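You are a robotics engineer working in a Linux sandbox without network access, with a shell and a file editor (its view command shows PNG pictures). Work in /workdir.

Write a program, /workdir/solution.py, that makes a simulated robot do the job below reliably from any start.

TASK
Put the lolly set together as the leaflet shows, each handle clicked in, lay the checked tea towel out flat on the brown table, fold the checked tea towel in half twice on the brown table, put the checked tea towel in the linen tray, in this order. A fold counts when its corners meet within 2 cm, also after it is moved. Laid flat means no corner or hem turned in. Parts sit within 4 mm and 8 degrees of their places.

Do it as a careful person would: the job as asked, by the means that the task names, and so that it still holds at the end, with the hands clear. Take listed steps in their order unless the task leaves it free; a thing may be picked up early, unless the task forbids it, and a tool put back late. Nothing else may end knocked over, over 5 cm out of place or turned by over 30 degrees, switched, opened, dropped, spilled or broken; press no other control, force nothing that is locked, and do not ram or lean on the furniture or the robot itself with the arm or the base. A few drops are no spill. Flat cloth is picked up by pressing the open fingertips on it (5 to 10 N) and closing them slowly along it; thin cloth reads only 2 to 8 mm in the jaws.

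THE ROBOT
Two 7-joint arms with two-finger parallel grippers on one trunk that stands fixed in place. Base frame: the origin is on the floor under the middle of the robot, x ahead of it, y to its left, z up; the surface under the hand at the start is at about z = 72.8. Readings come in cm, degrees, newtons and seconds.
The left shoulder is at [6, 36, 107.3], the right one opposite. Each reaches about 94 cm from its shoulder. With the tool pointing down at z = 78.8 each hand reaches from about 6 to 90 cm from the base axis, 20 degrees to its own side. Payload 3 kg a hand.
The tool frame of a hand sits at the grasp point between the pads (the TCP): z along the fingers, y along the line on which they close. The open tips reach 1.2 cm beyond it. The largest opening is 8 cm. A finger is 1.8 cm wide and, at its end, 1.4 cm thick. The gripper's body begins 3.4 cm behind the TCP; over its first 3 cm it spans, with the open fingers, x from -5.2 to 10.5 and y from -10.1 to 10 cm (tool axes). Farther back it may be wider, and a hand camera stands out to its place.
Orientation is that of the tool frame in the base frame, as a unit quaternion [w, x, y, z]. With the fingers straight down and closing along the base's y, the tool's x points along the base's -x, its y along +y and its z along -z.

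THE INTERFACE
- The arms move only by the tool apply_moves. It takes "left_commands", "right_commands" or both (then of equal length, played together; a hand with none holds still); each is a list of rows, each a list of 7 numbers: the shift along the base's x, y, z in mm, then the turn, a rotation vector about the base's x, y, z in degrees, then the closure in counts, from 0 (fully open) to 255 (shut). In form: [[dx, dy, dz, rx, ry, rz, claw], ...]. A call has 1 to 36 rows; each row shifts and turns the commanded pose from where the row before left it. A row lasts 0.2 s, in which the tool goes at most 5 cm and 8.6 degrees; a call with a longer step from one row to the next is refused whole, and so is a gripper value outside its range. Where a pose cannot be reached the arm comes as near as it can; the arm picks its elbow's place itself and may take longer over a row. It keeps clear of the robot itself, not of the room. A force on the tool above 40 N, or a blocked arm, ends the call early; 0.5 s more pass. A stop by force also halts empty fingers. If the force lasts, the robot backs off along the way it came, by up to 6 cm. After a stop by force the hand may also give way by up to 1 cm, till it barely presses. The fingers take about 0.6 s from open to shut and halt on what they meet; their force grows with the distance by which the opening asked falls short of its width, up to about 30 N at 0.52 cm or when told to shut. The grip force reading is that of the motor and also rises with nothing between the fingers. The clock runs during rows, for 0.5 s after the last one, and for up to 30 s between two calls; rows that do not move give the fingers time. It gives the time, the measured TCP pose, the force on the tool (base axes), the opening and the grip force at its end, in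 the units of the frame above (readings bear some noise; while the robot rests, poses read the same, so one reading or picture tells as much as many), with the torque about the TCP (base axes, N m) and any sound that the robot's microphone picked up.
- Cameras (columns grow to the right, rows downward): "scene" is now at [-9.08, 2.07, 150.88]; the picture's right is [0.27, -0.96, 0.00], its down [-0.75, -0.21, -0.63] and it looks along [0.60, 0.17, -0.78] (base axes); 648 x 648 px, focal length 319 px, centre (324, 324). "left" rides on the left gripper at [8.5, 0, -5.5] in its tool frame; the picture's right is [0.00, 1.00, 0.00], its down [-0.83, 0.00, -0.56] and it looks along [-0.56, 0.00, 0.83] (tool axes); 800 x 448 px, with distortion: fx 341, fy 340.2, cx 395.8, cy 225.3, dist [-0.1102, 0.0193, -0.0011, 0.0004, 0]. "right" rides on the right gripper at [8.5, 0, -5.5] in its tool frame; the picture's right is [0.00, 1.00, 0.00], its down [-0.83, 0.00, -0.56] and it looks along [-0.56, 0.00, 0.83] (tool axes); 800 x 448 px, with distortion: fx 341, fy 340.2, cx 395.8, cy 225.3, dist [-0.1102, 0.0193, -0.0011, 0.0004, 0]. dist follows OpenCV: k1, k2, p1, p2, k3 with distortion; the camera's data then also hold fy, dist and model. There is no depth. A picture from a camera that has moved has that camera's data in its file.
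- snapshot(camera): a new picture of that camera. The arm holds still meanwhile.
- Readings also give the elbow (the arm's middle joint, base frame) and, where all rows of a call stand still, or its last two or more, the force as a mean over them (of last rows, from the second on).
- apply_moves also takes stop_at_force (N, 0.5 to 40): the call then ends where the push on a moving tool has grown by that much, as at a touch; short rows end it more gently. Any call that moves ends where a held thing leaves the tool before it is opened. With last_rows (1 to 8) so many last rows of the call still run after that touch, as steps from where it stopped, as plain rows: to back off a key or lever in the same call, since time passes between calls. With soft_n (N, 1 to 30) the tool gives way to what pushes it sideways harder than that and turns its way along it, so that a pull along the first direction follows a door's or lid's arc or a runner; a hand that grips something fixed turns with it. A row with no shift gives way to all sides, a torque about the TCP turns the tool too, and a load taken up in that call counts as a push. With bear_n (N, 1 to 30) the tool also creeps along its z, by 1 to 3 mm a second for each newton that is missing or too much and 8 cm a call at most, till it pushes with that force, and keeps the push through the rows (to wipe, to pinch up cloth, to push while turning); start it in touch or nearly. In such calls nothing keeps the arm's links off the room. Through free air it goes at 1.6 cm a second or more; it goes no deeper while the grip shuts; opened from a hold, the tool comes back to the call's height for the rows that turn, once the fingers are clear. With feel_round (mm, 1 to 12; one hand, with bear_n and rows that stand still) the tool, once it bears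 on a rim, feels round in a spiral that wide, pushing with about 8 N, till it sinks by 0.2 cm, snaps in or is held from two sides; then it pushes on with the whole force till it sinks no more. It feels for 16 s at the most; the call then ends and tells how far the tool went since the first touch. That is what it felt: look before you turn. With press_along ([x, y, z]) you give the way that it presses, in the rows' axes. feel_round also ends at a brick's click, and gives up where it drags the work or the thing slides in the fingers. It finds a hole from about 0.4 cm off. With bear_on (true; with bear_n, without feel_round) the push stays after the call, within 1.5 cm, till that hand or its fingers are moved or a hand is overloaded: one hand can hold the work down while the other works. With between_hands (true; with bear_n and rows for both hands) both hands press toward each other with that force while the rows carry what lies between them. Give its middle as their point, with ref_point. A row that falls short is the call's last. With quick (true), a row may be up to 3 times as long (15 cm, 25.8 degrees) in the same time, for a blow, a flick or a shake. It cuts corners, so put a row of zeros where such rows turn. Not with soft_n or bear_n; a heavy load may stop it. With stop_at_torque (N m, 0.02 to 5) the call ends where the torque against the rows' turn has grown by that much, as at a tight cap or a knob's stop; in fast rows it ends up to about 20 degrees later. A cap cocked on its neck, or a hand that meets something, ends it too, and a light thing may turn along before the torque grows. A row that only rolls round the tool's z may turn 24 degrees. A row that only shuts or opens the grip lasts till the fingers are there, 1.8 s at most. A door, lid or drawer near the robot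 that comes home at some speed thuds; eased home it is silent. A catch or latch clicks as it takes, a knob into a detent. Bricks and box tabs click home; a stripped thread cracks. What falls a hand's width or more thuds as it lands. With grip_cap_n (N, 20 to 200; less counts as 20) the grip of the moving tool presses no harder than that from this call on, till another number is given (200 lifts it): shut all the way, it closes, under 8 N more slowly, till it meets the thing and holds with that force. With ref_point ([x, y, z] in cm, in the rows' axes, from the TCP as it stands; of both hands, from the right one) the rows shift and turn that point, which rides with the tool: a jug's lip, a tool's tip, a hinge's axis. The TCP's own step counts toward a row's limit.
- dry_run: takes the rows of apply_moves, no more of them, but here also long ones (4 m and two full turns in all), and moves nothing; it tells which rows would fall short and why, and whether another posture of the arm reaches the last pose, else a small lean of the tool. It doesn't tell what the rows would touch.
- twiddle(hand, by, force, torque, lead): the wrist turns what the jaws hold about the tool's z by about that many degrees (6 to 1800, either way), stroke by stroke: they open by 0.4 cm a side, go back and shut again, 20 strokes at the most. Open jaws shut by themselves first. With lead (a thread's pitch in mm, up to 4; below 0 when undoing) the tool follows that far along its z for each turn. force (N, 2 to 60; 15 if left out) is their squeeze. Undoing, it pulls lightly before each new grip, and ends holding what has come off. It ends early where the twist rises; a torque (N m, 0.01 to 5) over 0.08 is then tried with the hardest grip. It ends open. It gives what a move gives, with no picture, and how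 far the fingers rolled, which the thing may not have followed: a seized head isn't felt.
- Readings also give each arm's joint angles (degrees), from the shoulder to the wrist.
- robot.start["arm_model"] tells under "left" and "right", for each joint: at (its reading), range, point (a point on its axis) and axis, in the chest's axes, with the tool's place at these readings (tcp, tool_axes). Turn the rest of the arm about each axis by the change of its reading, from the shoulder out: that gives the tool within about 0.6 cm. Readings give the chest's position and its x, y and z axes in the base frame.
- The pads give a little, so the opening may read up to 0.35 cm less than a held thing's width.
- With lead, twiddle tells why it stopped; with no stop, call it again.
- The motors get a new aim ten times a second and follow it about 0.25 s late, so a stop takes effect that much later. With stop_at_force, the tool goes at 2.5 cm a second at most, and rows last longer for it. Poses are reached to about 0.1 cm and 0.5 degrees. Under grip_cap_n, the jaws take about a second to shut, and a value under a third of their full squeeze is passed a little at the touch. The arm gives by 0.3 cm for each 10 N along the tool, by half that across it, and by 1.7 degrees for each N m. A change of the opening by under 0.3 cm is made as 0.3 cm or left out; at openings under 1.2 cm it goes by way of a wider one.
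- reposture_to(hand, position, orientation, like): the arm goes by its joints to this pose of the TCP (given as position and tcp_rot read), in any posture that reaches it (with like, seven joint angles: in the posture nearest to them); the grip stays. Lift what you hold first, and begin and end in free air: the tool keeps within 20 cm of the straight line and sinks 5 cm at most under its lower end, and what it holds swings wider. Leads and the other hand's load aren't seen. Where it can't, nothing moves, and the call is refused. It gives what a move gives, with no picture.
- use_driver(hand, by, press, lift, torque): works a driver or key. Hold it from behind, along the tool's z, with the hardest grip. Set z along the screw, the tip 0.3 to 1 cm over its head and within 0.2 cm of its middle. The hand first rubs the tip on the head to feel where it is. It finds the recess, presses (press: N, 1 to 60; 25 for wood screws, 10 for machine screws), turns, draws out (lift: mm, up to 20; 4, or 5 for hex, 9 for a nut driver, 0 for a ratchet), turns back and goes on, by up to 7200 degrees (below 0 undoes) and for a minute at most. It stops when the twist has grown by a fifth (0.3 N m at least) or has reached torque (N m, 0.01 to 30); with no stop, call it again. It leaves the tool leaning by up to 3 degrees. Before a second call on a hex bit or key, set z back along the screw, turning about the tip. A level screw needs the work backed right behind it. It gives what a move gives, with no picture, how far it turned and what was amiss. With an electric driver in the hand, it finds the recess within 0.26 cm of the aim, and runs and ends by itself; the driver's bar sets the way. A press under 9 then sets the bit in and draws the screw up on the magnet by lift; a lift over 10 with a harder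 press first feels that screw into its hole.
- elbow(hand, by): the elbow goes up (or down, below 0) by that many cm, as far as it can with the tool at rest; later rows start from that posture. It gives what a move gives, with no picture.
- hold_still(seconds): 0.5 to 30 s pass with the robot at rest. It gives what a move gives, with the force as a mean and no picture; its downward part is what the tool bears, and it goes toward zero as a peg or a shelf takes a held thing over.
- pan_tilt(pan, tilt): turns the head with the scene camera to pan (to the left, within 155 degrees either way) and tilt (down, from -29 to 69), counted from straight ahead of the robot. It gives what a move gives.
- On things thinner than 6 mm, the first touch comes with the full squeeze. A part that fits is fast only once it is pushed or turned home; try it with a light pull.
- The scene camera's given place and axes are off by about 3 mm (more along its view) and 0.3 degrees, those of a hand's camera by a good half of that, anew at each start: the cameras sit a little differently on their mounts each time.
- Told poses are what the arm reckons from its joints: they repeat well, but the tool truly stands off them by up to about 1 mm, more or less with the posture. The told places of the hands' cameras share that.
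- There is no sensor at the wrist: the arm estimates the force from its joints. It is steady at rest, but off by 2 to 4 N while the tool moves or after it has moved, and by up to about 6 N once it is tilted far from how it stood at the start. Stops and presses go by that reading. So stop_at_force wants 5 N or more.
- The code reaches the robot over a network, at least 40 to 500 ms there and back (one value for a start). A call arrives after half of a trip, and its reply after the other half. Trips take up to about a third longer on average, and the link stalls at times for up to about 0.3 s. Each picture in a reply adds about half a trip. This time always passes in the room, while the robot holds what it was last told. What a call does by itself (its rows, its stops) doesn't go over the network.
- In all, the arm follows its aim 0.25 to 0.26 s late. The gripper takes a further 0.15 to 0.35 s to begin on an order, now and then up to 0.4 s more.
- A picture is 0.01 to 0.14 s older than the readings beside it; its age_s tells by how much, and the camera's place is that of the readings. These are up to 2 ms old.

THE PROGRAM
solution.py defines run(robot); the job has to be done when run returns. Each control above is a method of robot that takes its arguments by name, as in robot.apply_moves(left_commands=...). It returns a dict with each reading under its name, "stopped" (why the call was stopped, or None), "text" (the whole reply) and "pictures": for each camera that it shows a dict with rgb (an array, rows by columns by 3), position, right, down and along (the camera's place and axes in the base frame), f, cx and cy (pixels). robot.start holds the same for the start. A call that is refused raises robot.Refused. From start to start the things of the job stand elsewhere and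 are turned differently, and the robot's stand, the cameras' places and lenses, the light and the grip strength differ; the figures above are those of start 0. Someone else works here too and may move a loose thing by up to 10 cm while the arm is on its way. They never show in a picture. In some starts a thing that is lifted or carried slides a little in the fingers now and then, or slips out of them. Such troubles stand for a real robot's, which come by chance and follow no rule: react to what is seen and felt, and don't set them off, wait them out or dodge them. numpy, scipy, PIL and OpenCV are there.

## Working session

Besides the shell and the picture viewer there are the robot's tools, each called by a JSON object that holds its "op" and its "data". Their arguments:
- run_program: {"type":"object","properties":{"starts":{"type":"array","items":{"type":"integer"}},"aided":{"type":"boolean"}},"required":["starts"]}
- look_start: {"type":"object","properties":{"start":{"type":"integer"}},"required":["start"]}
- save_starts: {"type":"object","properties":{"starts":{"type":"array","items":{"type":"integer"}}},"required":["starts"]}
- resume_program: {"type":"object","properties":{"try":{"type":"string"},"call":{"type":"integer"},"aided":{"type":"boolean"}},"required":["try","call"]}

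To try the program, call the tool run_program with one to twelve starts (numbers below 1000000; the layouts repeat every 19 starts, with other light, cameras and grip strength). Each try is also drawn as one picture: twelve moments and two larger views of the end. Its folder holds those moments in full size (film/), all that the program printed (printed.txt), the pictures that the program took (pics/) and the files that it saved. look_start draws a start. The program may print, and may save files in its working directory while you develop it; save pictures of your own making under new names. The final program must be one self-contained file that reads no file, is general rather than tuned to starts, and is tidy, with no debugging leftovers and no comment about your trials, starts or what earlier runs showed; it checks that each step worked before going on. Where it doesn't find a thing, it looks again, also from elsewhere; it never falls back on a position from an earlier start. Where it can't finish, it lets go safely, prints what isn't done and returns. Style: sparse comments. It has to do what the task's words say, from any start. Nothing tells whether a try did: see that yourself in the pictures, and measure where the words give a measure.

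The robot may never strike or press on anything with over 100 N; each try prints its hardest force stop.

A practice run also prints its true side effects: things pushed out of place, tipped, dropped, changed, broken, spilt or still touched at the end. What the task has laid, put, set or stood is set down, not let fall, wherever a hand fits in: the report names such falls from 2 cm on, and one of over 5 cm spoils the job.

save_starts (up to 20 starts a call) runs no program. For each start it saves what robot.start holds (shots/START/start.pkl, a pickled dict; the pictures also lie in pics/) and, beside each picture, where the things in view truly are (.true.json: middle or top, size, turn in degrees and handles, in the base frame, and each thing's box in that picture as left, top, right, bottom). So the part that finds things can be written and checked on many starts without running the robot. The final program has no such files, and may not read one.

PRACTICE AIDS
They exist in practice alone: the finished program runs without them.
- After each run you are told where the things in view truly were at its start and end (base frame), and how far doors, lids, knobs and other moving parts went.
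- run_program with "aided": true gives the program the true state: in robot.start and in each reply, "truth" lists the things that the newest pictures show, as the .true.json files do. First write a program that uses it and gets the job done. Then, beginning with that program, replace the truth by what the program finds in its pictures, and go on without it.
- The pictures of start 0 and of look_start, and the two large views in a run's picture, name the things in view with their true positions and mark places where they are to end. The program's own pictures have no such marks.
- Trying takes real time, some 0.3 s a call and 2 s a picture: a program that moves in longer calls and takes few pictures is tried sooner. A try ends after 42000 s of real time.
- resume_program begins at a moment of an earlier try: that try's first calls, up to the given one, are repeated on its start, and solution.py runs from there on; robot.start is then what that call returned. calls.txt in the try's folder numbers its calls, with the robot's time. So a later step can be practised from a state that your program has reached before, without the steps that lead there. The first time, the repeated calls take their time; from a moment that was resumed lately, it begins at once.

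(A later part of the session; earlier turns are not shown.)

```bash
cd /workdir && cat src/34_fold.py src/36_stow.py src/90_run.py dev/xm.py dev/xt.py dev/bx.sh dev/build.sh
```

```text
class Folding(Towel):
    """Folds by hanging the towel from one side, drawing its lower half onto the table and laying the upper half back over it."""

    TURNS, ROLL_ROOM = (0,), 20

    def fold(self, sheet, width, drop):
        side = self.take_side(sheet, width, drop)
        middle = float(np.clip(-SIDE[side] * 8 - self.at(self.edge, 0)[1], (width - LONG) / 2 + 3, (LONG - width) / 2 - 3))
        hem, half, inward = self.edge + 6, width / 2 - 2.2, {h: self.way(1, -SIDE[h]) for h in HANDS}

        def abreast(*stops):
            return {h: [(self.at(ahead[h] if isinstance(ahead, dict) else ahead, middle + SIDE[h] * half, height), inward[h]) for ahead, height in stops] for h in HANDS}

        self.lift_round(self.at(self.edge + 15, middle, drop + 1))
        self.carry(abreast((self.edge - 5, drop + 1), (self.edge - 5, drop - 6)), speed=1.5)
        f0 = None
        for _ in range(14):
            half += 0.15
            self.carry(abreast((self.edge - 5, drop - 6)), smooth=1); self.rig.rest(0.5)
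            f = np.array([self.rig.force(h) @ self.way(0, -SIDE[h]) for h in HANDS]); f0 = f if f0 is None else f0
            log("  taut", round(norm(self.tips("left") - self.tips("right")), 2), f - f0, [self.rig.opening(h) for h in HANDS])
            if (f - f0).mean() > 3:
                break
        half -= 0.3
        true(self, "rim")  #D
        self.carry(abreast((self.edge - 5, drop - 6), (hem + 0.67 * drop, 0.43 * drop)), speed=2.0, smooth=4)
        true(self, "far")  #D
        self.carry(abreast((hem + 0.5 * drop - 1, 0.5 * drop - 2.5), (hem + 7.3, 6.3)), speed=1.6, smooth=4)
        below, reaches, goals = {}, {}, {}
        for hand in HANDS:
            outline = Outline(self.room, self.rig.look(hand))
            below[hand] = outline.square(outline.corner_like(self.at(hem, middle + SIDE[hand] * width / 2), inward[hand], 6).tip, inward[hand])
            reaches[hand] = outline.reach(below[hand], inward[hand])
        aside = apply(inverse(self.site), (below["left"] + below["right"]) / 2)[1] - middle
        for hand in HANDS:
            goals[hand] = apply(inverse(self.site), below[hand])[0] + np.interp(width / 2 - half + SIDE[hand] * aside, (0, 1.2, 2.2), (1.9, 1.4, 0.2))
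        true(self, f"below {[apply(inverse(self.site), below[h])[:2] for h in HANDS]} {np.array([*reaches.values(), width / 2 - half, aside])}".replace("array", ""), None)  #D
        self.carry(abreast(({h: goals[h] + 2 for h in HANDS}, 3.0), (goals, 0.9)), speed=0.8, smooth=2)
        for _ in range(2):
            slid = {h: np.clip(1.4 * (Outline(self.room, self.rig.look(h)).reach(below[h], inward[h]) - reaches[h]), 0, 2) for h in HANDS}
            true(self, f"down {np.array(list(slid.values()))}", None)  #D
            if max(slid.values()) < 0.35:
                break
            for hand in HANDS:
                below[hand], goals[hand] = below[hand] + 1.2 * slid[hand] * self.way(-1, 0), goals[hand] - 1.2 * slid[hand]
            self.carry(abreast((goals, 0.9)), speed=0.8, smooth=1)
        self.rig.look("scene")  #D
        self.release(HANDS, 5.0)
        true(self, "released", "left"); self.rig.look("right")  #D
        for hand in HANDS:
            self.pat(hand, below[hand] + 2 * inward[hand])
            true(self, "patted", hand)  #D
        return frame((below["left"] + below["right"]) / 2 + drop / 4 * self.way(1, 0), self.site[:3, :3])

    def take_side(self, sheet, width, drop):
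        """Takes both corners of the left or the right side; the hand of that side takes the far one."""
        side = min(HANDS, key=lambda s: abs(apply(sheet, [-width / 2, SIDE[s] * drop / 2, 0])[1]))
        hand, ahead, across = OTHER[side], sheet[:3, 0], -SIDE[side] * sheet[:3, 1]
        near, far = (sheet[:3, 3] - drop / 2 * across + end * width / 2 * ahead for end in (-1, 1))
        self.take_corner(hand, near, unit(across + ahead))
        far = far - np.clip(self.rig.arms[side].span(far) - 64, 0, 12) * unit(ahead - 0.25 * across)
        turn = rot(Z, 22 * SIDE[side])
        self.carry({hand: [(far - (width - 2) * turn @ ahead + 5 * Z, turn @ (across + ahead), 40)]}, speed=1.5)
        self.take_corner(side, far, unit(across - ahead), 7.0)
        return side

    def lift_round(self, top):
        """Lifts the held side, turning it until it faces the robot."""
        across, middle = (self.tips("left") - self.tips("right")) / 2, (self.tips("left") + self.tips("right")) / 2
        turn = wrap(bearing(self.way(0, 1)) - bearing(across))
        self.carry({h: [(middle + share * (top - middle) + SIDE[h] * rot(Z, turn * share) @ at_height(across, 0),
                         rot(Z, turn * (share - 1)) @ self.way(1, -SIDE[h]), 50 * (1 - share) * (SIDE[h] * turn < 0))
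                        for share in (0.3, 0.65, 1.0)]
                    for h in HANDS}, speed=2.0, turn=5.0)


class Stowing(Towel):
    """Draws the tray to where both hands reach it, lays the folded towel in and slides the tray back."""

    TURNS, ROLL_ROOM = (0,), 20

    def stow(self, packet):
        home = self.locate_tray()
        self.slide_tray(self.berth(packet))
        self.lay_in(packet)
        self.slide_tray(home)

    def locate_tray(self):
        room, rig = self.room, self.rig
        room.park()
        for turn in (0, -15, 15):
            rig.turn_head(turn + (40 if room.tray is None else bearing(room.tray.pose[:3, 3])), 50)
            picture = rig.look("scene")
            tray = find_tray(picture, room.table, room.tray)
            if tray:
                room.tray = Thing(TRAY_WALLS, tray.pose)
                log("tray", tray.pose[:3, 3], bearing(tray.pose[:3, 0]), [(t.get("middle") or t.get("top"), t.get("turn")) for t in rig.robot.truth if "tray" in t["name"]])  #D
                return tray.pose
        raise Failure("the tray is not to be seen")

    def berth(self, packet):
        """The tray's pose beside the towel in which both hands reach into it best."""
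        room, arms, now = self.room, self.rig.arms, self.room.tray.pose
        points = np.vstack([room.obstacles(room.tray), apply(packet, np.linspace(CORNERS, np.roll(CORNERS, 1, 0), 9).reshape(-1, 3) / 2)])
        points, best = points[points[:, 2] < room.z + 2], (np.inf, now)
        for ahead, left, turn in itertools.product(range(13, 32, 2), range(0, 56, 2), range(-10, 61, 10)):
            place = self.site @ frame((self.edge + ahead, left, 0), rot(Z, turn))
            pose = min((place @ frame(R=rot(Z, quarter)) for quarter in (90, -90)), key=lambda p: -p[:3, 0] @ now[:3, 0])
            spans = [arms[h].span(apply(place, [[-6, 11 * SIDE[h], 0], [9, 11 * SIDE[h], 0]])) - [72, 82] for h in HANDS]
            lacks = np.maximum([*np.ravel(spans) / 2, 1.5 - room.rim_distance(apply(pose, TRAY.corners)).min(),
                                5 - TRAY.hulls[0].distance(apply(inverse(pose), points)).min()], 0)
            cost = lacks @ lacks + 0.03 * (angle_between(pose[:3, 0], now[:3, 0]) + norm(pose[:3, 3] - now[:3, 3])) + (turn / 30) ** 2
            best = min(best, (cost, pose), key=lambda b: b[0])
        log("berth", best[0], best[1][:2, 3], bearing(best[1][:3, 0]), gap(best[1], now))  #D
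        return best[1]

    def slide_tray(self, goal):
        room, rig, arm = self.room, self.rig, self.rig.arms["left"]
        for _ in range(4):
            now = room.tray.pose
            goal = min((goal @ frame(R=rot(Z, half)) for half in (0, 180)), key=lambda p: gap(p, now)[1])
            if gap(now, goal)[0] < 2 and gap(now, goal)[1] < 6:
                return
            way, options = [blend(now, goal, share) for share in np.linspace(0, 1, 9)], []
            for (turn, reach), along, flip, lean in itertools.product(((0, 15.2), (90, 11.2), (180, 15.2), (270, 11.2)), (0, 5, -5), (90, -90), (0, 15, -15)):
                hold = down(rot(Z, turn) @ [reach, along, 2.5], turn + flip, lean)
                joints, slack = arm.solve([pose @ hold for pose in way])
                if slack.min() > 4 and np.abs(np.diff(joints, axis=0)).max() < 45:
                    options.append((reach / 4 + abs(along) / 5 + abs(lean) / 15 + max(25 - slack.min(), 0) / 5, hold, joints[0]))
            if not options:
                raise Failure("the tray is out of reach")
            _, hold, joints = min(options, key=lambda option: option[0])
            rig.asked["left"] = 3.2
            room.travel({"left": shifted(now @ hold, 5 * Z)}, {"left": joints})
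            if not rig.probe("left", now @ hold, 0.5, 8) and rig.grip("left", 0.0, wait=2, grip_cap_n=200) > 0.15:
                log("wall", hold[:3, 3], rig.opening("left"), rig.state["left_finger_force"])  #D
                rig.move("left", [pose @ hold for pose in way[1:]], speed=1.2, turn=3.5, smooth=3)
                log("slid", rig.force("left"), rig.opening("left"), rig.state["stopped"]); rig.look("scene")  #D
                room.tray.pose = rig.pose("left") @ inverse(hold)
            rig.grip("left", 3.2, wait=2)
            room.go({"left": room.raised(rig.pose("left"), 8)}, speed=2.0)
            self.locate_tray()
        raise Failure("the tray does not go where it should")

    def lay_in(self, packet):
        room = self.room
        for hand in HANDS:
            self.take_corner(hand, apply(packet, [-SHORT / 4, SIDE[hand] * LONG / 4, 0]), packet[:3, :3] @ unit([1, -SIDE[hand], 0]), depths=(2.8, 3.2, 3.4))
        true(self, "taken")  #D
        tray = max((room.tray.pose @ frame(R=rot(Z, quarter)) for quarter in (90, -90)), key=lambda p: p[:3, 0] @ self.way(1, 0.5))
        half, drop = norm(self.tips("left") - self.tips("right")) / 2, SHORT / 2 - 1.5

        def abreast(*stops):
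            return {h: [(apply(place, [ahead, SIDE[h] * half, height]), place[:3, :3] @ [1, -SIDE[h], 0]) for place, ahead, height in stops] for h in HANDS}

        self.carry(abreast((packet, -2, 10), (packet, 6, drop), (packet, 7, drop + 8), (blend(packet, tray, 0.5), 8, drop + 8), (tray, 8, drop + 8)), speed=2.0)
        self.rig.rest(1.0)
        true(self, "over"); self.rig.look("right")  #D
        self.carry(abreast((tray, 8, drop + 1), (tray, 5, drop - 3.5), (tray, -4, 4), (tray, -6.5, TRAY_FLOOR + 0.9)), speed=1.2, smooth=3)
        true(self, "in")  #D
        self.release(HANDS, 5.0)
        room.park()
        true(self, "released")  #D
def run(robot):
    robot = Spy(robot)  #D
    room = Room(Rig(robot))
    room.go({h: shifted(room.rig.pose(h), [-4, 0, 10]) for h in HANDS})
    room.park()
    room.calibrate_cameras()
    room.find_furniture()
    try:
        Assembly(room).run()
    except Failure as trouble:
        print("Not done:", trouble)
    room.park()
    dump(room, f'room{CALLS[0]}.pkl')  #D
def plan_two(S, spots, width):
    room, rig = S.room, S.rig
    points, options = room.obstacles(), {}
    for hand in HANDS:
        ridge, tools, costs = spots[OTHER[hand]] - spots[hand], [], []
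        for turn, lean in itertools.product((0, 180), (0, 12, -12, 24, -24, 35)):
            tool = backed(down(spots[hand], bearing(ridge) + turn, lean), TIP)
            tools.append(shifted(tool, (room.z - fingers(tool, width)[0].lowest) * Z)); costs.append(abs(lean) / 40 + turn / 360)
        joints, slack = rig.arms[hand].solve(tools)
        slack = np.minimum(slack, rig.arms[hand].solve([shifted(t, 6 * Z) for t in tools], joints)[1])
        options[hand] = [(c + max(20 - s, 0) / 20 + tightness(min(clearance(hand_parts(t, width), points), room.arm_room(hand, q, points)), 1.0), t, q) for c, t, q, s in zip(costs, tools, joints, slack) if s > 4]
    pairs = [(a[0] + b[0] + tightness(room.room_between({"left": a[2], "right": b[2]}) - 1, 1.0), a, b) for a in options["left"] for b in options["right"]]
    cost, a, b = min(pairs, key=lambda p: p[0], default=(np.inf, None, None))
    return (cost, None, None) if a is None else (cost, {"left": a[1], "right": b[1]}, {"left": a[2], "right": b[2]})
def pinch_two(S, spots, width, force=5, step=0.5, last=0.0):
    room, rig = S.room, S.rig
    cost, tools, joints = plan_two(S, spots, width)
    for h in HANDS: rig.asked[h] = width
    room.travel({h: shifted(tools[h], 5 * Z) for h in HANDS}, joints)
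    rig.move_both({h: shifted(tools[h], 1.3 * Z) for h in HANDS}, speed=0.6, settle=0)
    for h in HANDS: rig.probe(h, shifted(tools[h], -0.6 * Z), 0.16, 6)
    touched = np.array([rig.place(h)[2] - tools[h][2, 3] for h in HANDS])
    rows = {h: [] for h in HANDS}
    for w in [width] * 2 + list(np.linspace(width, last, int((width - last) / step) + 2)) + [last] * 2:
        for h in HANDS: rig.asked[h] = w; rows[h].append(rig.row(h))
    if rig.send(rows, bear_n=force, press_along=[0, 0, -1]):
        log("   SPIKE", rig.state["stopped"][:80]); rig.grip(HANDS, 0.0)
    rig.move_both({h: shifted(rig.pose(h), 0.8 * Z) for h in HANDS})
    log("pinch2", round(cost, 2), "touch", touched, "lean", [round(angle_between(tools[h][:3, 2], -Z)) for h in HANDS], [rig.opening(h) for h in HANDS])
    for h in HANDS: S.held[h] = 180.0 * (tools[h][:3, 0] @ (spots[OTHER[h]] - spots[h]) > 0)
    S.check_holds()
def errs(S, tag, cam="scene"):
    cam and S.rig.look(cam); t = [t for t in S.rig.robot.truth if t["name"] == "checked tea towel"]
    if not t: return log(tag, "unseen")
    w = np.array(t[0]["own_corners"]); c = apply(inverse(S.site), w)
    near = ["%d%d:%.1f(%.1f,%.1f,%.1f)" % (i, j, norm(c[i] - c[j]), *(c[j] - c[i])) for i, j in itertools.combinations(range(4), 2) if norm(c[i] - c[j]) < 9]
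    log(tag, " ".join("%.1f,%.1f,%.1f" % tuple(p) for p in c), *(near if len(near) < 3 else ["max %.1f" % norm(c[:, None] - c).max()]))
    return np.array([at_height(p, S.room.z) for p in w])
def midfold(S, ends, way, goal, drop, width, depth, taut=0.0, release=True, pinch=True, rim=False, **po):
    """ends: two hem midpoints; way: direction of lay-down; goal: final crease middle"""
    rig = S.rig
    if pinch:
        line = unit(ends[0] - ends[1]); spots = [ends[0] - depth[0] * line, ends[1] + depth[1] * line]
        spots = min(({"left": spots[k], "right": spots[1 - k]} for k in (0, 1)), key=lambda s: plan_two(S, s, width)[0])
        pinch_two(S, spots, width, **po); errs(S, "pinched", "left"); rig.look("right")
    across = np.cross(Z, way); d = S.tips("left") - S.tips("right"); across *= np.sign(across @ d); half = norm(d) / 2 + taut
    mid = at_height((S.tips("left") + S.tips("right")) / 2, S.room.z); L = drop - width / 2 + 1
    def ab(*stops): return {h: [(p + SIDE[h] * half * across + z * Z, -SIDE[h] * across) for p, z in stops] for h in HANDS}
    start = goal - (1.15 * L + 4) * way
    if rim:
        start = goal + (S.edge - 7 - apply(inverse(S.site), goal)[0]) * way
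    S.carry(ab((mid, 5), (mid, L + 3), (start, L + 3)), speed=2.0, smooth=3); rig.rest(2); errs(S, "up")
    log("  force", *[rig.force(h) for h in HANDS], [rig.opening(h) for h in HANDS], L + 3)
    if rim:
        S.carry(ab((start, 5)), speed=2.0, smooth=2)
    S.carry(ab((goal - 3 * way, 2.5), (goal, 1.0)), speed=2.0, smooth=3); errs(S, "down")
    if release:
        rows = {h: [] for h in HANDS}
        for w in (1.5, 3, 4.5, 6, 6, 6):
            for h in HANDS: rig.asked[h] = w; rows[h].append(rig.row(h, 0.5 * way))
        rig.send(rows); S.held.clear(); rig.look("right")
        rig.move_both({h: [shifted(rig.pose(h), 2.5 * way + 1.0 * Z), shifted(rig.pose(h), 3.5 * way + 6 * Z)] for h in HANDS}, speed=1.0)
        c = errs(S, "released", "left"); rig.look("right")
        return c
def crease_ends(S, way):
    ends = {}
    for h in HANDS:
        across = unit(at_height(S.tips(OTHER[h]) - S.tips(h), 0)); o = Outline(S.room, S.rig.look(h), 0.6); inward = unit(across - way)
        ends[h] = o.square(o.corner_like(at_height(S.tips(h), S.room.z) - 3 * way - 1.5 * across, inward, 5).tip, inward)
    log("ends", *[apply(inverse(S.site), ends[h]) for h in HANDS])
    return ends

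def show(rig,tag,hs=HANDS):
    for h in ([hs] if isinstance(hs,str) else hs): log(tag,h,rig.place(h),rig.force(h),rig.opening(h),rig.state[h+'_finger_force'])
    if extra(rig): log('     ',extra(rig))
def run(robot):
    import traceback
    room=restore(robot)
    try: experiment(room,room.rig)
    except Exception as e: log(*[l.strip()[:150] for l in traceback.format_exc().splitlines() if "File" in l or not l.startswith(" ")][-4:]); print('EXC',repr(e)[:80])
#!/bin/bash
# bx.sh xfile "params"
cd /workdir/dev; echo "PAR=dict($2)" > /tmp/par.py; ./build.sh /tmp/ctx.py /tmp/par.py dev/xt.py dev/xm.py dev/$1.py >/dev/null
#!/bin/bash
# usage: build.sh [extra dev files]
cd /workdir && cat src/*.py "$@" > solution.py && python3 -c "import ast;ast.parse(open('solution.py').read())" && cat src/*.py > dev/lib.py && wc -l solution.py
```

```bash
cd /workdir && cat src/00_core.py src/01_dev.py src/05_rig.py src/95_dev.py
```

```text
"""Assembles the lolly set, then spreads the tea towel, folds it twice and lays it in the tray.

Lengths are in cm and angles in degrees; poses are 4x4 matrices in the base frame.
"""
import itertools

import cv2
import numpy as np
from scipy import ndimage, optimize
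from scipy.spatial import ConvexHull, cKDTree
from scipy.spatial.transform import Rotation

HANDS = ("left", "right")
OTHER = {"left": "right", "right": "left"}
SIDE = {"left": 1.0, "right": -1.0}
X, Y, Z = np.eye(3)
OPEN = 8.0
TIP = 1.2
ARM_RADIUS = 7.0


class Failure(Exception):
    """A step did not work."""


# ---------------------------------------------------------------- geometry

def unit(v):
    v = np.asarray(v, float)
    return v / np.maximum(np.linalg.norm(v, axis=-1, keepdims=True), 1e-12)


def norm(v):
    return np.linalg.norm(v, axis=-1)


def heading(degrees):
    return np.array([np.cos(np.radians(degrees)), np.sin(np.radians(degrees)), 0.0])


def bearing(v):
    return float(np.degrees(np.arctan2(v[1], v[0])))


def wrap(degrees, period=360.0):
    return (degrees + period / 2) % period - period / 2


def angle_between(a, b):
    return float(np.degrees(np.arccos(np.clip(unit(a) @ unit(b), -1, 1))))


def at_height(p, z):
    return np.array([p[0], p[1], z], float)


def rot(axis, degrees):
    return cv2.Rodrigues(unit(axis) * np.radians(degrees))[0]


def rotvec(R):
    return Rotation.from_matrix(R).as_rotvec(degrees=True)


def frame(p=(0, 0, 0), R=None):
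    T = np.eye(4)
    T[:3, 3] = p
    if R is not None:
        T[:3, :3] = R
    return T


def inverse(T):
    return frame(-T[:3, :3].T @ T[:3, 3], T[:3, :3].T)


def apply(T, points):
    return np.asarray(points, float) @ T[:3, :3].T + T[:3, 3]


def shifted(T, by):
    return frame(T[:3, 3] + by, T[:3, :3])


def backed(T, by):
    return shifted(T, -by * T[:3, 2])


def twist(v):
    """Small motion from three shifts and a rotation vector."""
    return frame(v[:3], cv2.Rodrigues(np.radians(np.asarray(v[3:6], float)))[0])


def aim(p, along, x_side):
    """Frame at p whose z points along `along`, with its x toward `x_side`."""
    z = unit(along)
    y = unit(np.cross(z, x_side))
    return frame(p, np.column_stack([np.cross(y, z), y, z]))


def down(p, yaw=0.0, lean=0.0):
    """Tool pointing down with its camera at the back of `yaw`; `lean` swings the tips forward."""
    ahead = heading(yaw)
    c, s = np.cos(np.radians(lean)), np.sin(np.radians(lean))
    return aim(p, s * ahead - c * Z, -c * ahead - s * Z)


def gap(A, B):
    return float(norm(A[:3, 3] - B[:3, 3])), float(norm(rotvec(A[:3, :3] @ B[:3, :3].T)))


def blend(A, B, share):
    turn = rotvec(B[:3, :3] @ A[:3, :3].T) * share
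    return frame(A[:3, 3] + share * (B[:3, 3] - A[:3, 3]), cv2.Rodrigues(np.radians(turn))[0] @ A[:3, :3])


# ---------------------------------------------------------------- pictures

class Picture:
    def __init__(self, data, camera):
        self.rgb = np.ascontiguousarray(data["rgb"])
        self.camera, self.tool, self.opening = camera, None, OPEN
        self.told = aim(data["position"], data["along"], data["right"])
        self.pose = self.told
        self.focal = np.array([data["f"], data.get("fy", data["f"])], float)
        self.centre = np.array([data["cx"], data["cy"]], float) - 0.5
        self.dist = np.array(data.get("dist", np.zeros(5)), float)
        self.height, self.width = self.rgb.shape[:2]
        self.cache = {}

    @property
    def eye(self):
        return self.pose[:3, 3]

    def _distort(self, n):
        k1, k2, p1, p2, _ = self.dist
        x, y = n[..., 0], n[..., 1]
        r2 = np.minimum(x * x + y * y, 4.0)
        gain = 1 + k1 * r2 + k2 * r2 * r2
        return np.stack([x * gain + 2 * p1 * x * y + p2 * (r2 + 2 * x * x),
                         y * gain + p1 * (r2 + 2 * y * y) + 2 * p2 * x * y], -1)

    def depth(self, points):
        return (np.asarray(points, float) - self.eye) @ self.pose[:3, 2]

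    def project(self, points):
        local = (np.asarray(points, float) - self.eye) @ self.pose[:3, :3]
        flat = np.clip(local[..., :2] / np.maximum(local[..., 2:], 1e-3), -12, 12)
        return self._distort(flat) * self.focal + self.centre

    def rays(self, pixels):
        seen = (np.asarray(pixels, float) - self.centre) / self.focal
        n = seen.copy()
        for _ in range(12 if self.dist.any() else 0):
            n += seen - self._distort(n)
        return unit(np.concatenate([n, np.ones_like(n[..., :1])], -1) @ self.pose[:3, :3].T)

    def on_plane(self, pixels, point, normal=Z):
        rays = self.rays(pixels)
        return self.eye + rays * (((point - self.eye) @ normal) / (rays @ normal))[..., None]

    def on_level(self, pixels, z):
        return self.on_plane(pixels, z * Z)

    def inside(self, pixels, margin=0):
        u, v = pixels[..., 0], pixels[..., 1]
        return (u >= margin) & (v >= margin) & (u <= self.width - 1 - margin) & (v <= self.height - 1 - margin)


def sample(image, pixels, mode=cv2.INTER_LINEAR):
    pixels = np.asarray(pixels, np.float32)
    grid = pixels if pixels.ndim == 3 else pixels.reshape(1, -1, 2)
    return cv2.remap(image, grid, None, mode).reshape(pixels.shape[:-1] + image.shape[2:])


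def triangulate(eyes, rays):
    """The point nearest to all rays, and its greatest distance from one."""
    across = [np.eye(3) - np.outer(r, r) for r in rays]
    point = np.linalg.lstsq(sum(across), sum(a @ e for a, e in zip(across, eyes)), rcond=None)[0]
    return point, max(norm(a @ (point - e)) for a, e in zip(across, eyes))


# ---------------------------------------------------------------- arms

class Arm:
    """Kinematics of one arm, for choosing poses and postures that it reaches with ease."""

    def __init__(self, start, hand):
        model = start["arm_model"][hand]
        chest = frame(start["chest position"], np.array(start["chest axes"]).T)
        self.zero = np.array(model["at"], float)
        self.low, self.high = np.array(model["range"], float).T
        self.points = apply(chest, model["point"])
        self.axes = unit(np.array(model["axis"]) @ chest[:3, :3].T)
        self.tool = read_pose(start, hand)
        self.shoulder = self.points[0]
        self.rest = self.zero * [0, 0, 0, 1, 0, 1, 0]
        self.skews = np.array([np.cross(np.eye(3), a) for a in self.axes])

    def forward(self, joints):
        turns = np.radians(np.atleast_2d(joints) - self.zero)
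        R, p = np.tile(np.eye(3), (len(turns), 1, 1)), np.zeros((len(turns), 3))
        points, axes = [], []
        for turn, point, axis, K in zip(turns.T[..., None, None], self.points, self.axes, self.skews):
            points.append(R @ point + p)
            axes.append(R @ axis)
            R = R @ (np.eye(3) + np.sin(turn) * K + (1 - np.cos(turn)) * (K @ K))
            p = points[-1] - R @ point
        return R @ self.tool[:3, 3] + p, R @ self.tool[:3, :3], np.stack(points, 1), np.stack(axes, 1)

    def tool_at(self, joints):
        p, R, _, _ = self.forward(joints)
        return frame(p[0], R[0])

    def balls(self, joints):
        """Centres of balls of ARM_RADIUS that cover the arm down to the wrist."""
        _, tool, points, axes = self.forward(joints)
        shoulder, elbow, wrist, flange = (points[:, k] for k in (1, 3, 5, 6))
        lines = ((shoulder, elbow, 4), (elbow, wrist, 6), (wrist - 3 * axes[:, 5], wrist + 3 * axes[:, 5], 2),
                 (flange - 12 * tool[..., 2], flange - 8 * tool[..., 2], 2))
        return np.concatenate([np.linspace(a, b, n, axis=1) for a, b, n in lines], 1)

    def span(self, points):
        return norm((points - self.shoulder)[..., :2])

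    def roll_room(self, joints):
        return min(joints[6] - self.low[6], self.high[6] - joints[6])

    def path(self, first, last, start, goal, shares):
        """Poses from `start` to `goal` while the joints turn evenly from `first` to `last`."""
        poses = [frame(p, R) for p, R in zip(*self.forward(first + shares[:, None] * (last - first))[:2])]
        errors = inverse(poses[0]) @ start, inverse(poses[-1]) @ goal
        return [pose @ blend(*errors, share) for pose, share in zip(poses, shares)]

    def solve(self, poses, seed=None, rounds=40):
        """Joint angles for each pose and their distance from the limits (below 0: out of reach)."""
        poses = np.asarray(poses).reshape(-1, 4, 4)
        if seed is None:
            q = np.tile(self.rest, (len(poses), 1))
            out = poses[:, :3, 3] - self.shoulder
            q[:, 0] = np.degrees(np.arctan2(out[:, 1], out[:, 0])) * np.sign(self.axes[0, 2])
            _, R, _, axes = self.forward(q)
            quat = Rotation.from_matrix(poses[:, :3, :3] @ R.transpose(0, 2, 1)).as_quat()
            roll = 2 * np.degrees(np.arctan2((quat[:, :3] * axes[:, 6]).sum(1), quat[:, 3]))
            middle = (self.low[6] + self.high[6]) / 2
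            q[:, 6] = middle + wrap(roll - middle)
        else:
            q = np.broadcast_to(seed, (len(poses), 7)).astype(float)
        for k in range(rounds + 1):
            p, R, points, axes = self.forward(q)
            turn = Rotation.from_matrix(poses[:, :3, :3] @ R.transpose(0, 2, 1)).as_rotvec()
            error = np.hstack([(poses[:, :3, 3] - p) / 40, turn])
            if k == rounds:
                break
            J = np.concatenate([np.cross(axes, p[:, None] - points) / 40, axes], 2).transpose(0, 2, 1)
            ease = (self.rest - q) * [0, 0, 0.3, 0, 0.03, 0, 0]
            ease += 0.5 * (np.maximum(self.low + 25 - q, 0) - np.maximum(q - self.high + 25, 0))
            ease = np.radians(ease)[..., None] * (k < rounds - 6)
            step = ease + J.transpose(0, 2, 1) @ np.linalg.solve(
                J @ J.transpose(0, 2, 1) + 0.002 * np.eye(6), error[..., None] - J @ ease)
            step = np.degrees(step[..., 0])
            q = np.clip(q + step / np.maximum(np.abs(step).max(1, keepdims=True) / 20, 1), self.low, self.high)
        slack = np.minimum(q - self.low, self.high - q)
        slack[:, 3] = np.minimum(slack[:, 3], q[:, 3] - 30)
        return q, np.where(norm(error) < 0.004, slack.min(1), -1.0 - 100 * norm(error))


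def read_pose(reply, hand):
    w, x, y, z = reply[hand + "_tcp_rot"]
    return frame(reply[hand + "_position"], Rotation.from_quat([x, y, z, w]).as_matrix())


import time, pickle  #D
np.set_printoptions(precision=2, suppress=True, linewidth=220)  #D
T0, CALLS, LOGFILE = time.time(), [0, 0.0], [None]  #D
def log(*a):  #D
    print(f"[{CALLS[0]} {CALLS[1]:.0f}s {time.time() - T0:.0f}r]", *(np.round(x, 2) if isinstance(x, float) or isinstance(x, tuple) and all(isinstance(y, float) for y in x) else x for x in a), file=LOGFILE[0], flush=True)  #D
PICS = [0]  #D
def note(kind, **k):  #D
    pickle.dump(dict(k, kind=kind, pic=PICS[0], call=CALLS[0]), open("notes.pkl", "ab"))  #D
def extra(rig):  #D
    return " | ".join(l for l in rig.state["text"].split("\n") if not l.startswith(("left_", "right_", "chest", "head", "clock")) and "joints allow" not in l)  #D
class Spy:  #D
    def __init__(self, robot):  #D
        self.robot, self.start, self.Refused, self.truth = robot, robot.start, robot.Refused, []  #D
        LOGFILE[0] = open("log.txt", "w")  #D
    def __getattr__(self, name):  #D
        def call(**k):  #D
            CALLS[0] += 1  #D
            r = getattr(self.robot, name)(**k)  #D
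            CALLS[1] = r.get("clock", CALLS[1]) or CALLS[1]  #D
            if name == "snapshot":  #D
                PICS[0] += 1  #D
                self.truth = r.get("truth") or []  #D
            return r  #D
        return call  #D
def dump(room, name, **more):  #D
    t = lambda x: None if x is None else (x.shape.name, x.pose)  #D
    pickle.dump(dict({k: t(getattr(room, k)) for k in ("table", "tray", "leaflet", "stand", "block")}, loose=[t(x) for x in room.loose], seated={k: t(x) for k, x in room.seated.items()}, heap=room.heap, errors=room.rig.mount_errors, mounts=room.rig.mounts, start={k: v for k, v in room.rig.robot.start.items() if k not in ('pictures', 'text', 'truth')}, **more), open(name, "wb"))  #D
def tell(rig, text, camera=None):  #D
    camera and rig.look(camera)  #D
    t = [t for t in rig.robot.truth if t["name"] == "checked tea towel"]  #D
    log(text, *(("| true", " ".join("%.1f,%.1f,%.1f" % tuple(c) for c in t[0]["own_corners"]), t[0]["lies_open"]) if t else ()))  #D
    return np.array(t[0]["own_corners"]) if t else None  #D
def true(S, tag, cam="scene"):  #D
    cam and S.rig.look(cam); t = [t for t in S.rig.robot.truth if t["name"] == "checked tea towel"]  #D
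    c = np.array(t[0]["own_corners"]) if t else np.zeros((0, 3))  #D
    log(tag, " ".join("%.1f,%.1f,%.1f" % tuple(p) for p in apply(inverse(S.site), c)), t and t[0]["lies_open"], "tcp", *(np.round(apply(inverse(S.site), backed(S.rig.pose(h), -TIP)[:3, 3]), 1) for h in HANDS if h in S.held))  #D
    return np.array([at_height(p, S.room.z) for p in c])  #D
class Rig:
    """The robot, driven by absolute poses."""

    def __init__(self, robot):
        self.robot = robot
        self.state = robot.start
        self.arms = {h: Arm(robot.start, h) for h in HANDS}
        self.asked = {h: OPEN for h in HANDS}
        self.mounts = {h: inverse(self.pose(h)) @ self.shoot(h).told for h in HANDS}
        self.mount_errors = {h: np.eye(4) for h in HANDS}

    def pose(self, hand):
        return read_pose(self.state, hand)

    def place(self, hand):
        return np.array(self.state[hand + "_position"], float)

    def opening(self, hand):
        return float(self.state[hand + "_gripper_width"])

    def force(self, hand):
        return np.array(self.state[hand + "_wrist_force"], float)

    def heard(self, *sounds):
        return any(line.startswith("heard") and sound in line for line in self.state["text"].splitlines() for sound in sounds)

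    def joints(self, hand):
        return np.array(self.state[hand + "_joint angles"], float)

    def shoot(self, camera):
        return Picture(self.robot.snapshot(camera=camera)["pictures"][camera], camera)

    def look(self, camera):
        picture = self.shoot(camera)
        if camera in HANDS:
            picture.tool, picture.opening = picture.told @ inverse(self.mounts[camera]), self.opening(camera)
            picture.pose = picture.told @ self.mount_errors[camera]
        return picture

    def row(self, hand, shift=(0, 0, 0), turn=(0, 0, 0)):
        claw = float(np.clip(255 * (1 - self.asked[hand] / OPEN), 0, 255))
        return [*(10.0 * float(s) for s in shift), *map(float, turn), claw]

    def send(self, rows, **options):
        self.state = self.robot.apply_moves(**{h + "_commands": r for h, r in rows.items()}, **options)
        return self.state["stopped"]

    def play(self, tracks, **options):
        """Runs through one pose a row for each hand; returns why it stopped early, or None."""
        count = len(next(iter(tracks.values())))
        for first in range(0, count, 36):
            rows = {}
            for hand, track in tracks.items():
                now, rows[hand] = self.pose(hand), []
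                for goal in track[first:first + 36]:
                    shift, turn = goal[:3, 3] - now[:3, 3], rotvec(goal[:3, :3] @ now[:3, :3].T)
                    share = 1 / max(1, norm(shift) / 4.95, norm(turn) / 8.55)
                    rows[hand].append(self.row(hand, shift * share, turn * share))
                    now = blend(now, goal, share)
            stopped = self.send(rows, **options)
            if stopped:
                return stopped
        return None

    def move_both(self, goals, speed=4.0, turn=8.0, settle=1, smooth=1, **options):
        """Straight moves through each hand's list of poses, in step with each other, averaged over `smooth` rows."""
        ways = {h: [self.pose(h)] + (g if isinstance(g, list) else [g]) for h, g in goals.items()}
        tracks = {h: [] for h in ways}
        for leg in range(len(next(iter(ways.values()))) - 1):
            spans = np.array([gap(way[leg], way[leg + 1]) for way in ways.values()])
            count = max(1, int(np.ceil((spans / [speed, turn]).max())))
            for hand, way in ways.items():
                tracks[hand] += [blend(way[leg], way[leg + 1], (k + 1) / count) for k in range(count)]
        for hand, way in ways.items():
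            track = np.array(way[:1] * (smooth - 1) + tracks[hand] + way[-1:] * (settle + smooth - 1))
            tracks[hand] = [frame(track[k - smooth:k, :3, 3].mean(0), track[k - 1, :3, :3]) for k in range(smooth, len(track) + 1)]
        return self.play(tracks, **options)

    def move(self, hand, goal, **options):
        return self.move_both({hand: goal}, **options)

    def probe(self, hand, goal, speed, force):
        """Moves toward the goal until something stops the hand twice at one place; tells whether it did."""
        for _ in range(6):
            before = self.place(hand)
            if not self.move(hand, goal, speed=speed, stop_at_force=force):
                return False
            if norm(self.place(hand) - before) < 0.15:
                break
            speed = min(speed, 0.16)
        return True

    def swing(self, ways, speed):
        """Follows each hand's poses, slowly where it sinks near the table, and ends in the posture of its last joints."""
        steps = np.array([[(*gap(a, b), (a[2, 3] - b[2, 3]) * (b[2, 3] < TABLE_HEIGHT + 16)) for a, b in zip(poses, poses[1:])]
                          for poses, _ in ways.values()])
        rows = np.concatenate([[0], np.cumsum((steps / [speed, 8.2, 1.5]).max((0, 2)) + 1e-6)])
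        marks = np.interp(np.linspace(0, rows[-1], int(rows[-1]) + 2)[1:-1], rows, np.arange(len(rows)))
        stopped = self.play({h: [blend(*poses[int(m):int(m) + 2], m % 1) for m in marks] + [poses[-1]] * 2
                             for h, (poses, _) in ways.items()})
        for hand, (poses, joints) in ways.items():
            drift = np.diff(self.arms[hand].balls([self.joints(hand), joints[-1]]), axis=0)[0]
            if not stopped and (norm(drift).max() > 9 or not self.is_at(hand, poses[-1])):
                if self.place(hand)[2] > TABLE_HEIGHT + 20:
                    self.reposture(hand, poses[-1], joints[-1])
                elif drift[3, 2] > 1:
                    self.state = self.robot.elbow(hand=hand, by=float(drift[3, 2]))
                    log("  elbow", hand, drift[3], np.diff(self.arms[hand].balls([self.joints(hand), joints[-1]]), axis=0)[0][3], gap(self.pose(hand), poses[-1]))  #D
        return stopped

    def is_at(self, hand, goal, within=0.5):
        shift, turn = gap(self.pose(hand), goal)
        return shift < within and turn < 6 * within

    def reposture(self, hand, goal, joints):
        x, y, z, w = Rotation.from_matrix(goal[:3, :3]).as_quat().tolist()
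        try:
            self.state = self.robot.reposture_to(hand=hand, position=goal[:3, 3].tolist(),
                                                 orientation=[w, x, y, z], like=joints.tolist())
        except self.robot.Refused:
            if not self.is_at(hand, goal):
                raise Failure(f"the {hand} arm finds no way to its goal") from None

    def grip(self, hands, width, wait=1, **options):
        hands = [hands] if isinstance(hands, str) else list(hands)
        for hand in hands:
            self.asked[hand] = width
        self.send({h: [self.row(h)] * (1 + wait) for h in hands}, **options)
        return self.opening(hands[0])

    def rest(self, seconds=0.5):
        self.state = self.robot.hold_still(seconds=seconds)

    def turn_head(self, pan, tilt):
        self.state = self.robot.pan_tilt(pan=float(pan), tilt=float(tilt))




_run = run  #D
def run(robot):  #D
    import traceback  #D
    try: _run(robot)  #D
    except Exception as e: log(traceback.format_exc()); print("EXC", repr(e)[:80])  #D
```

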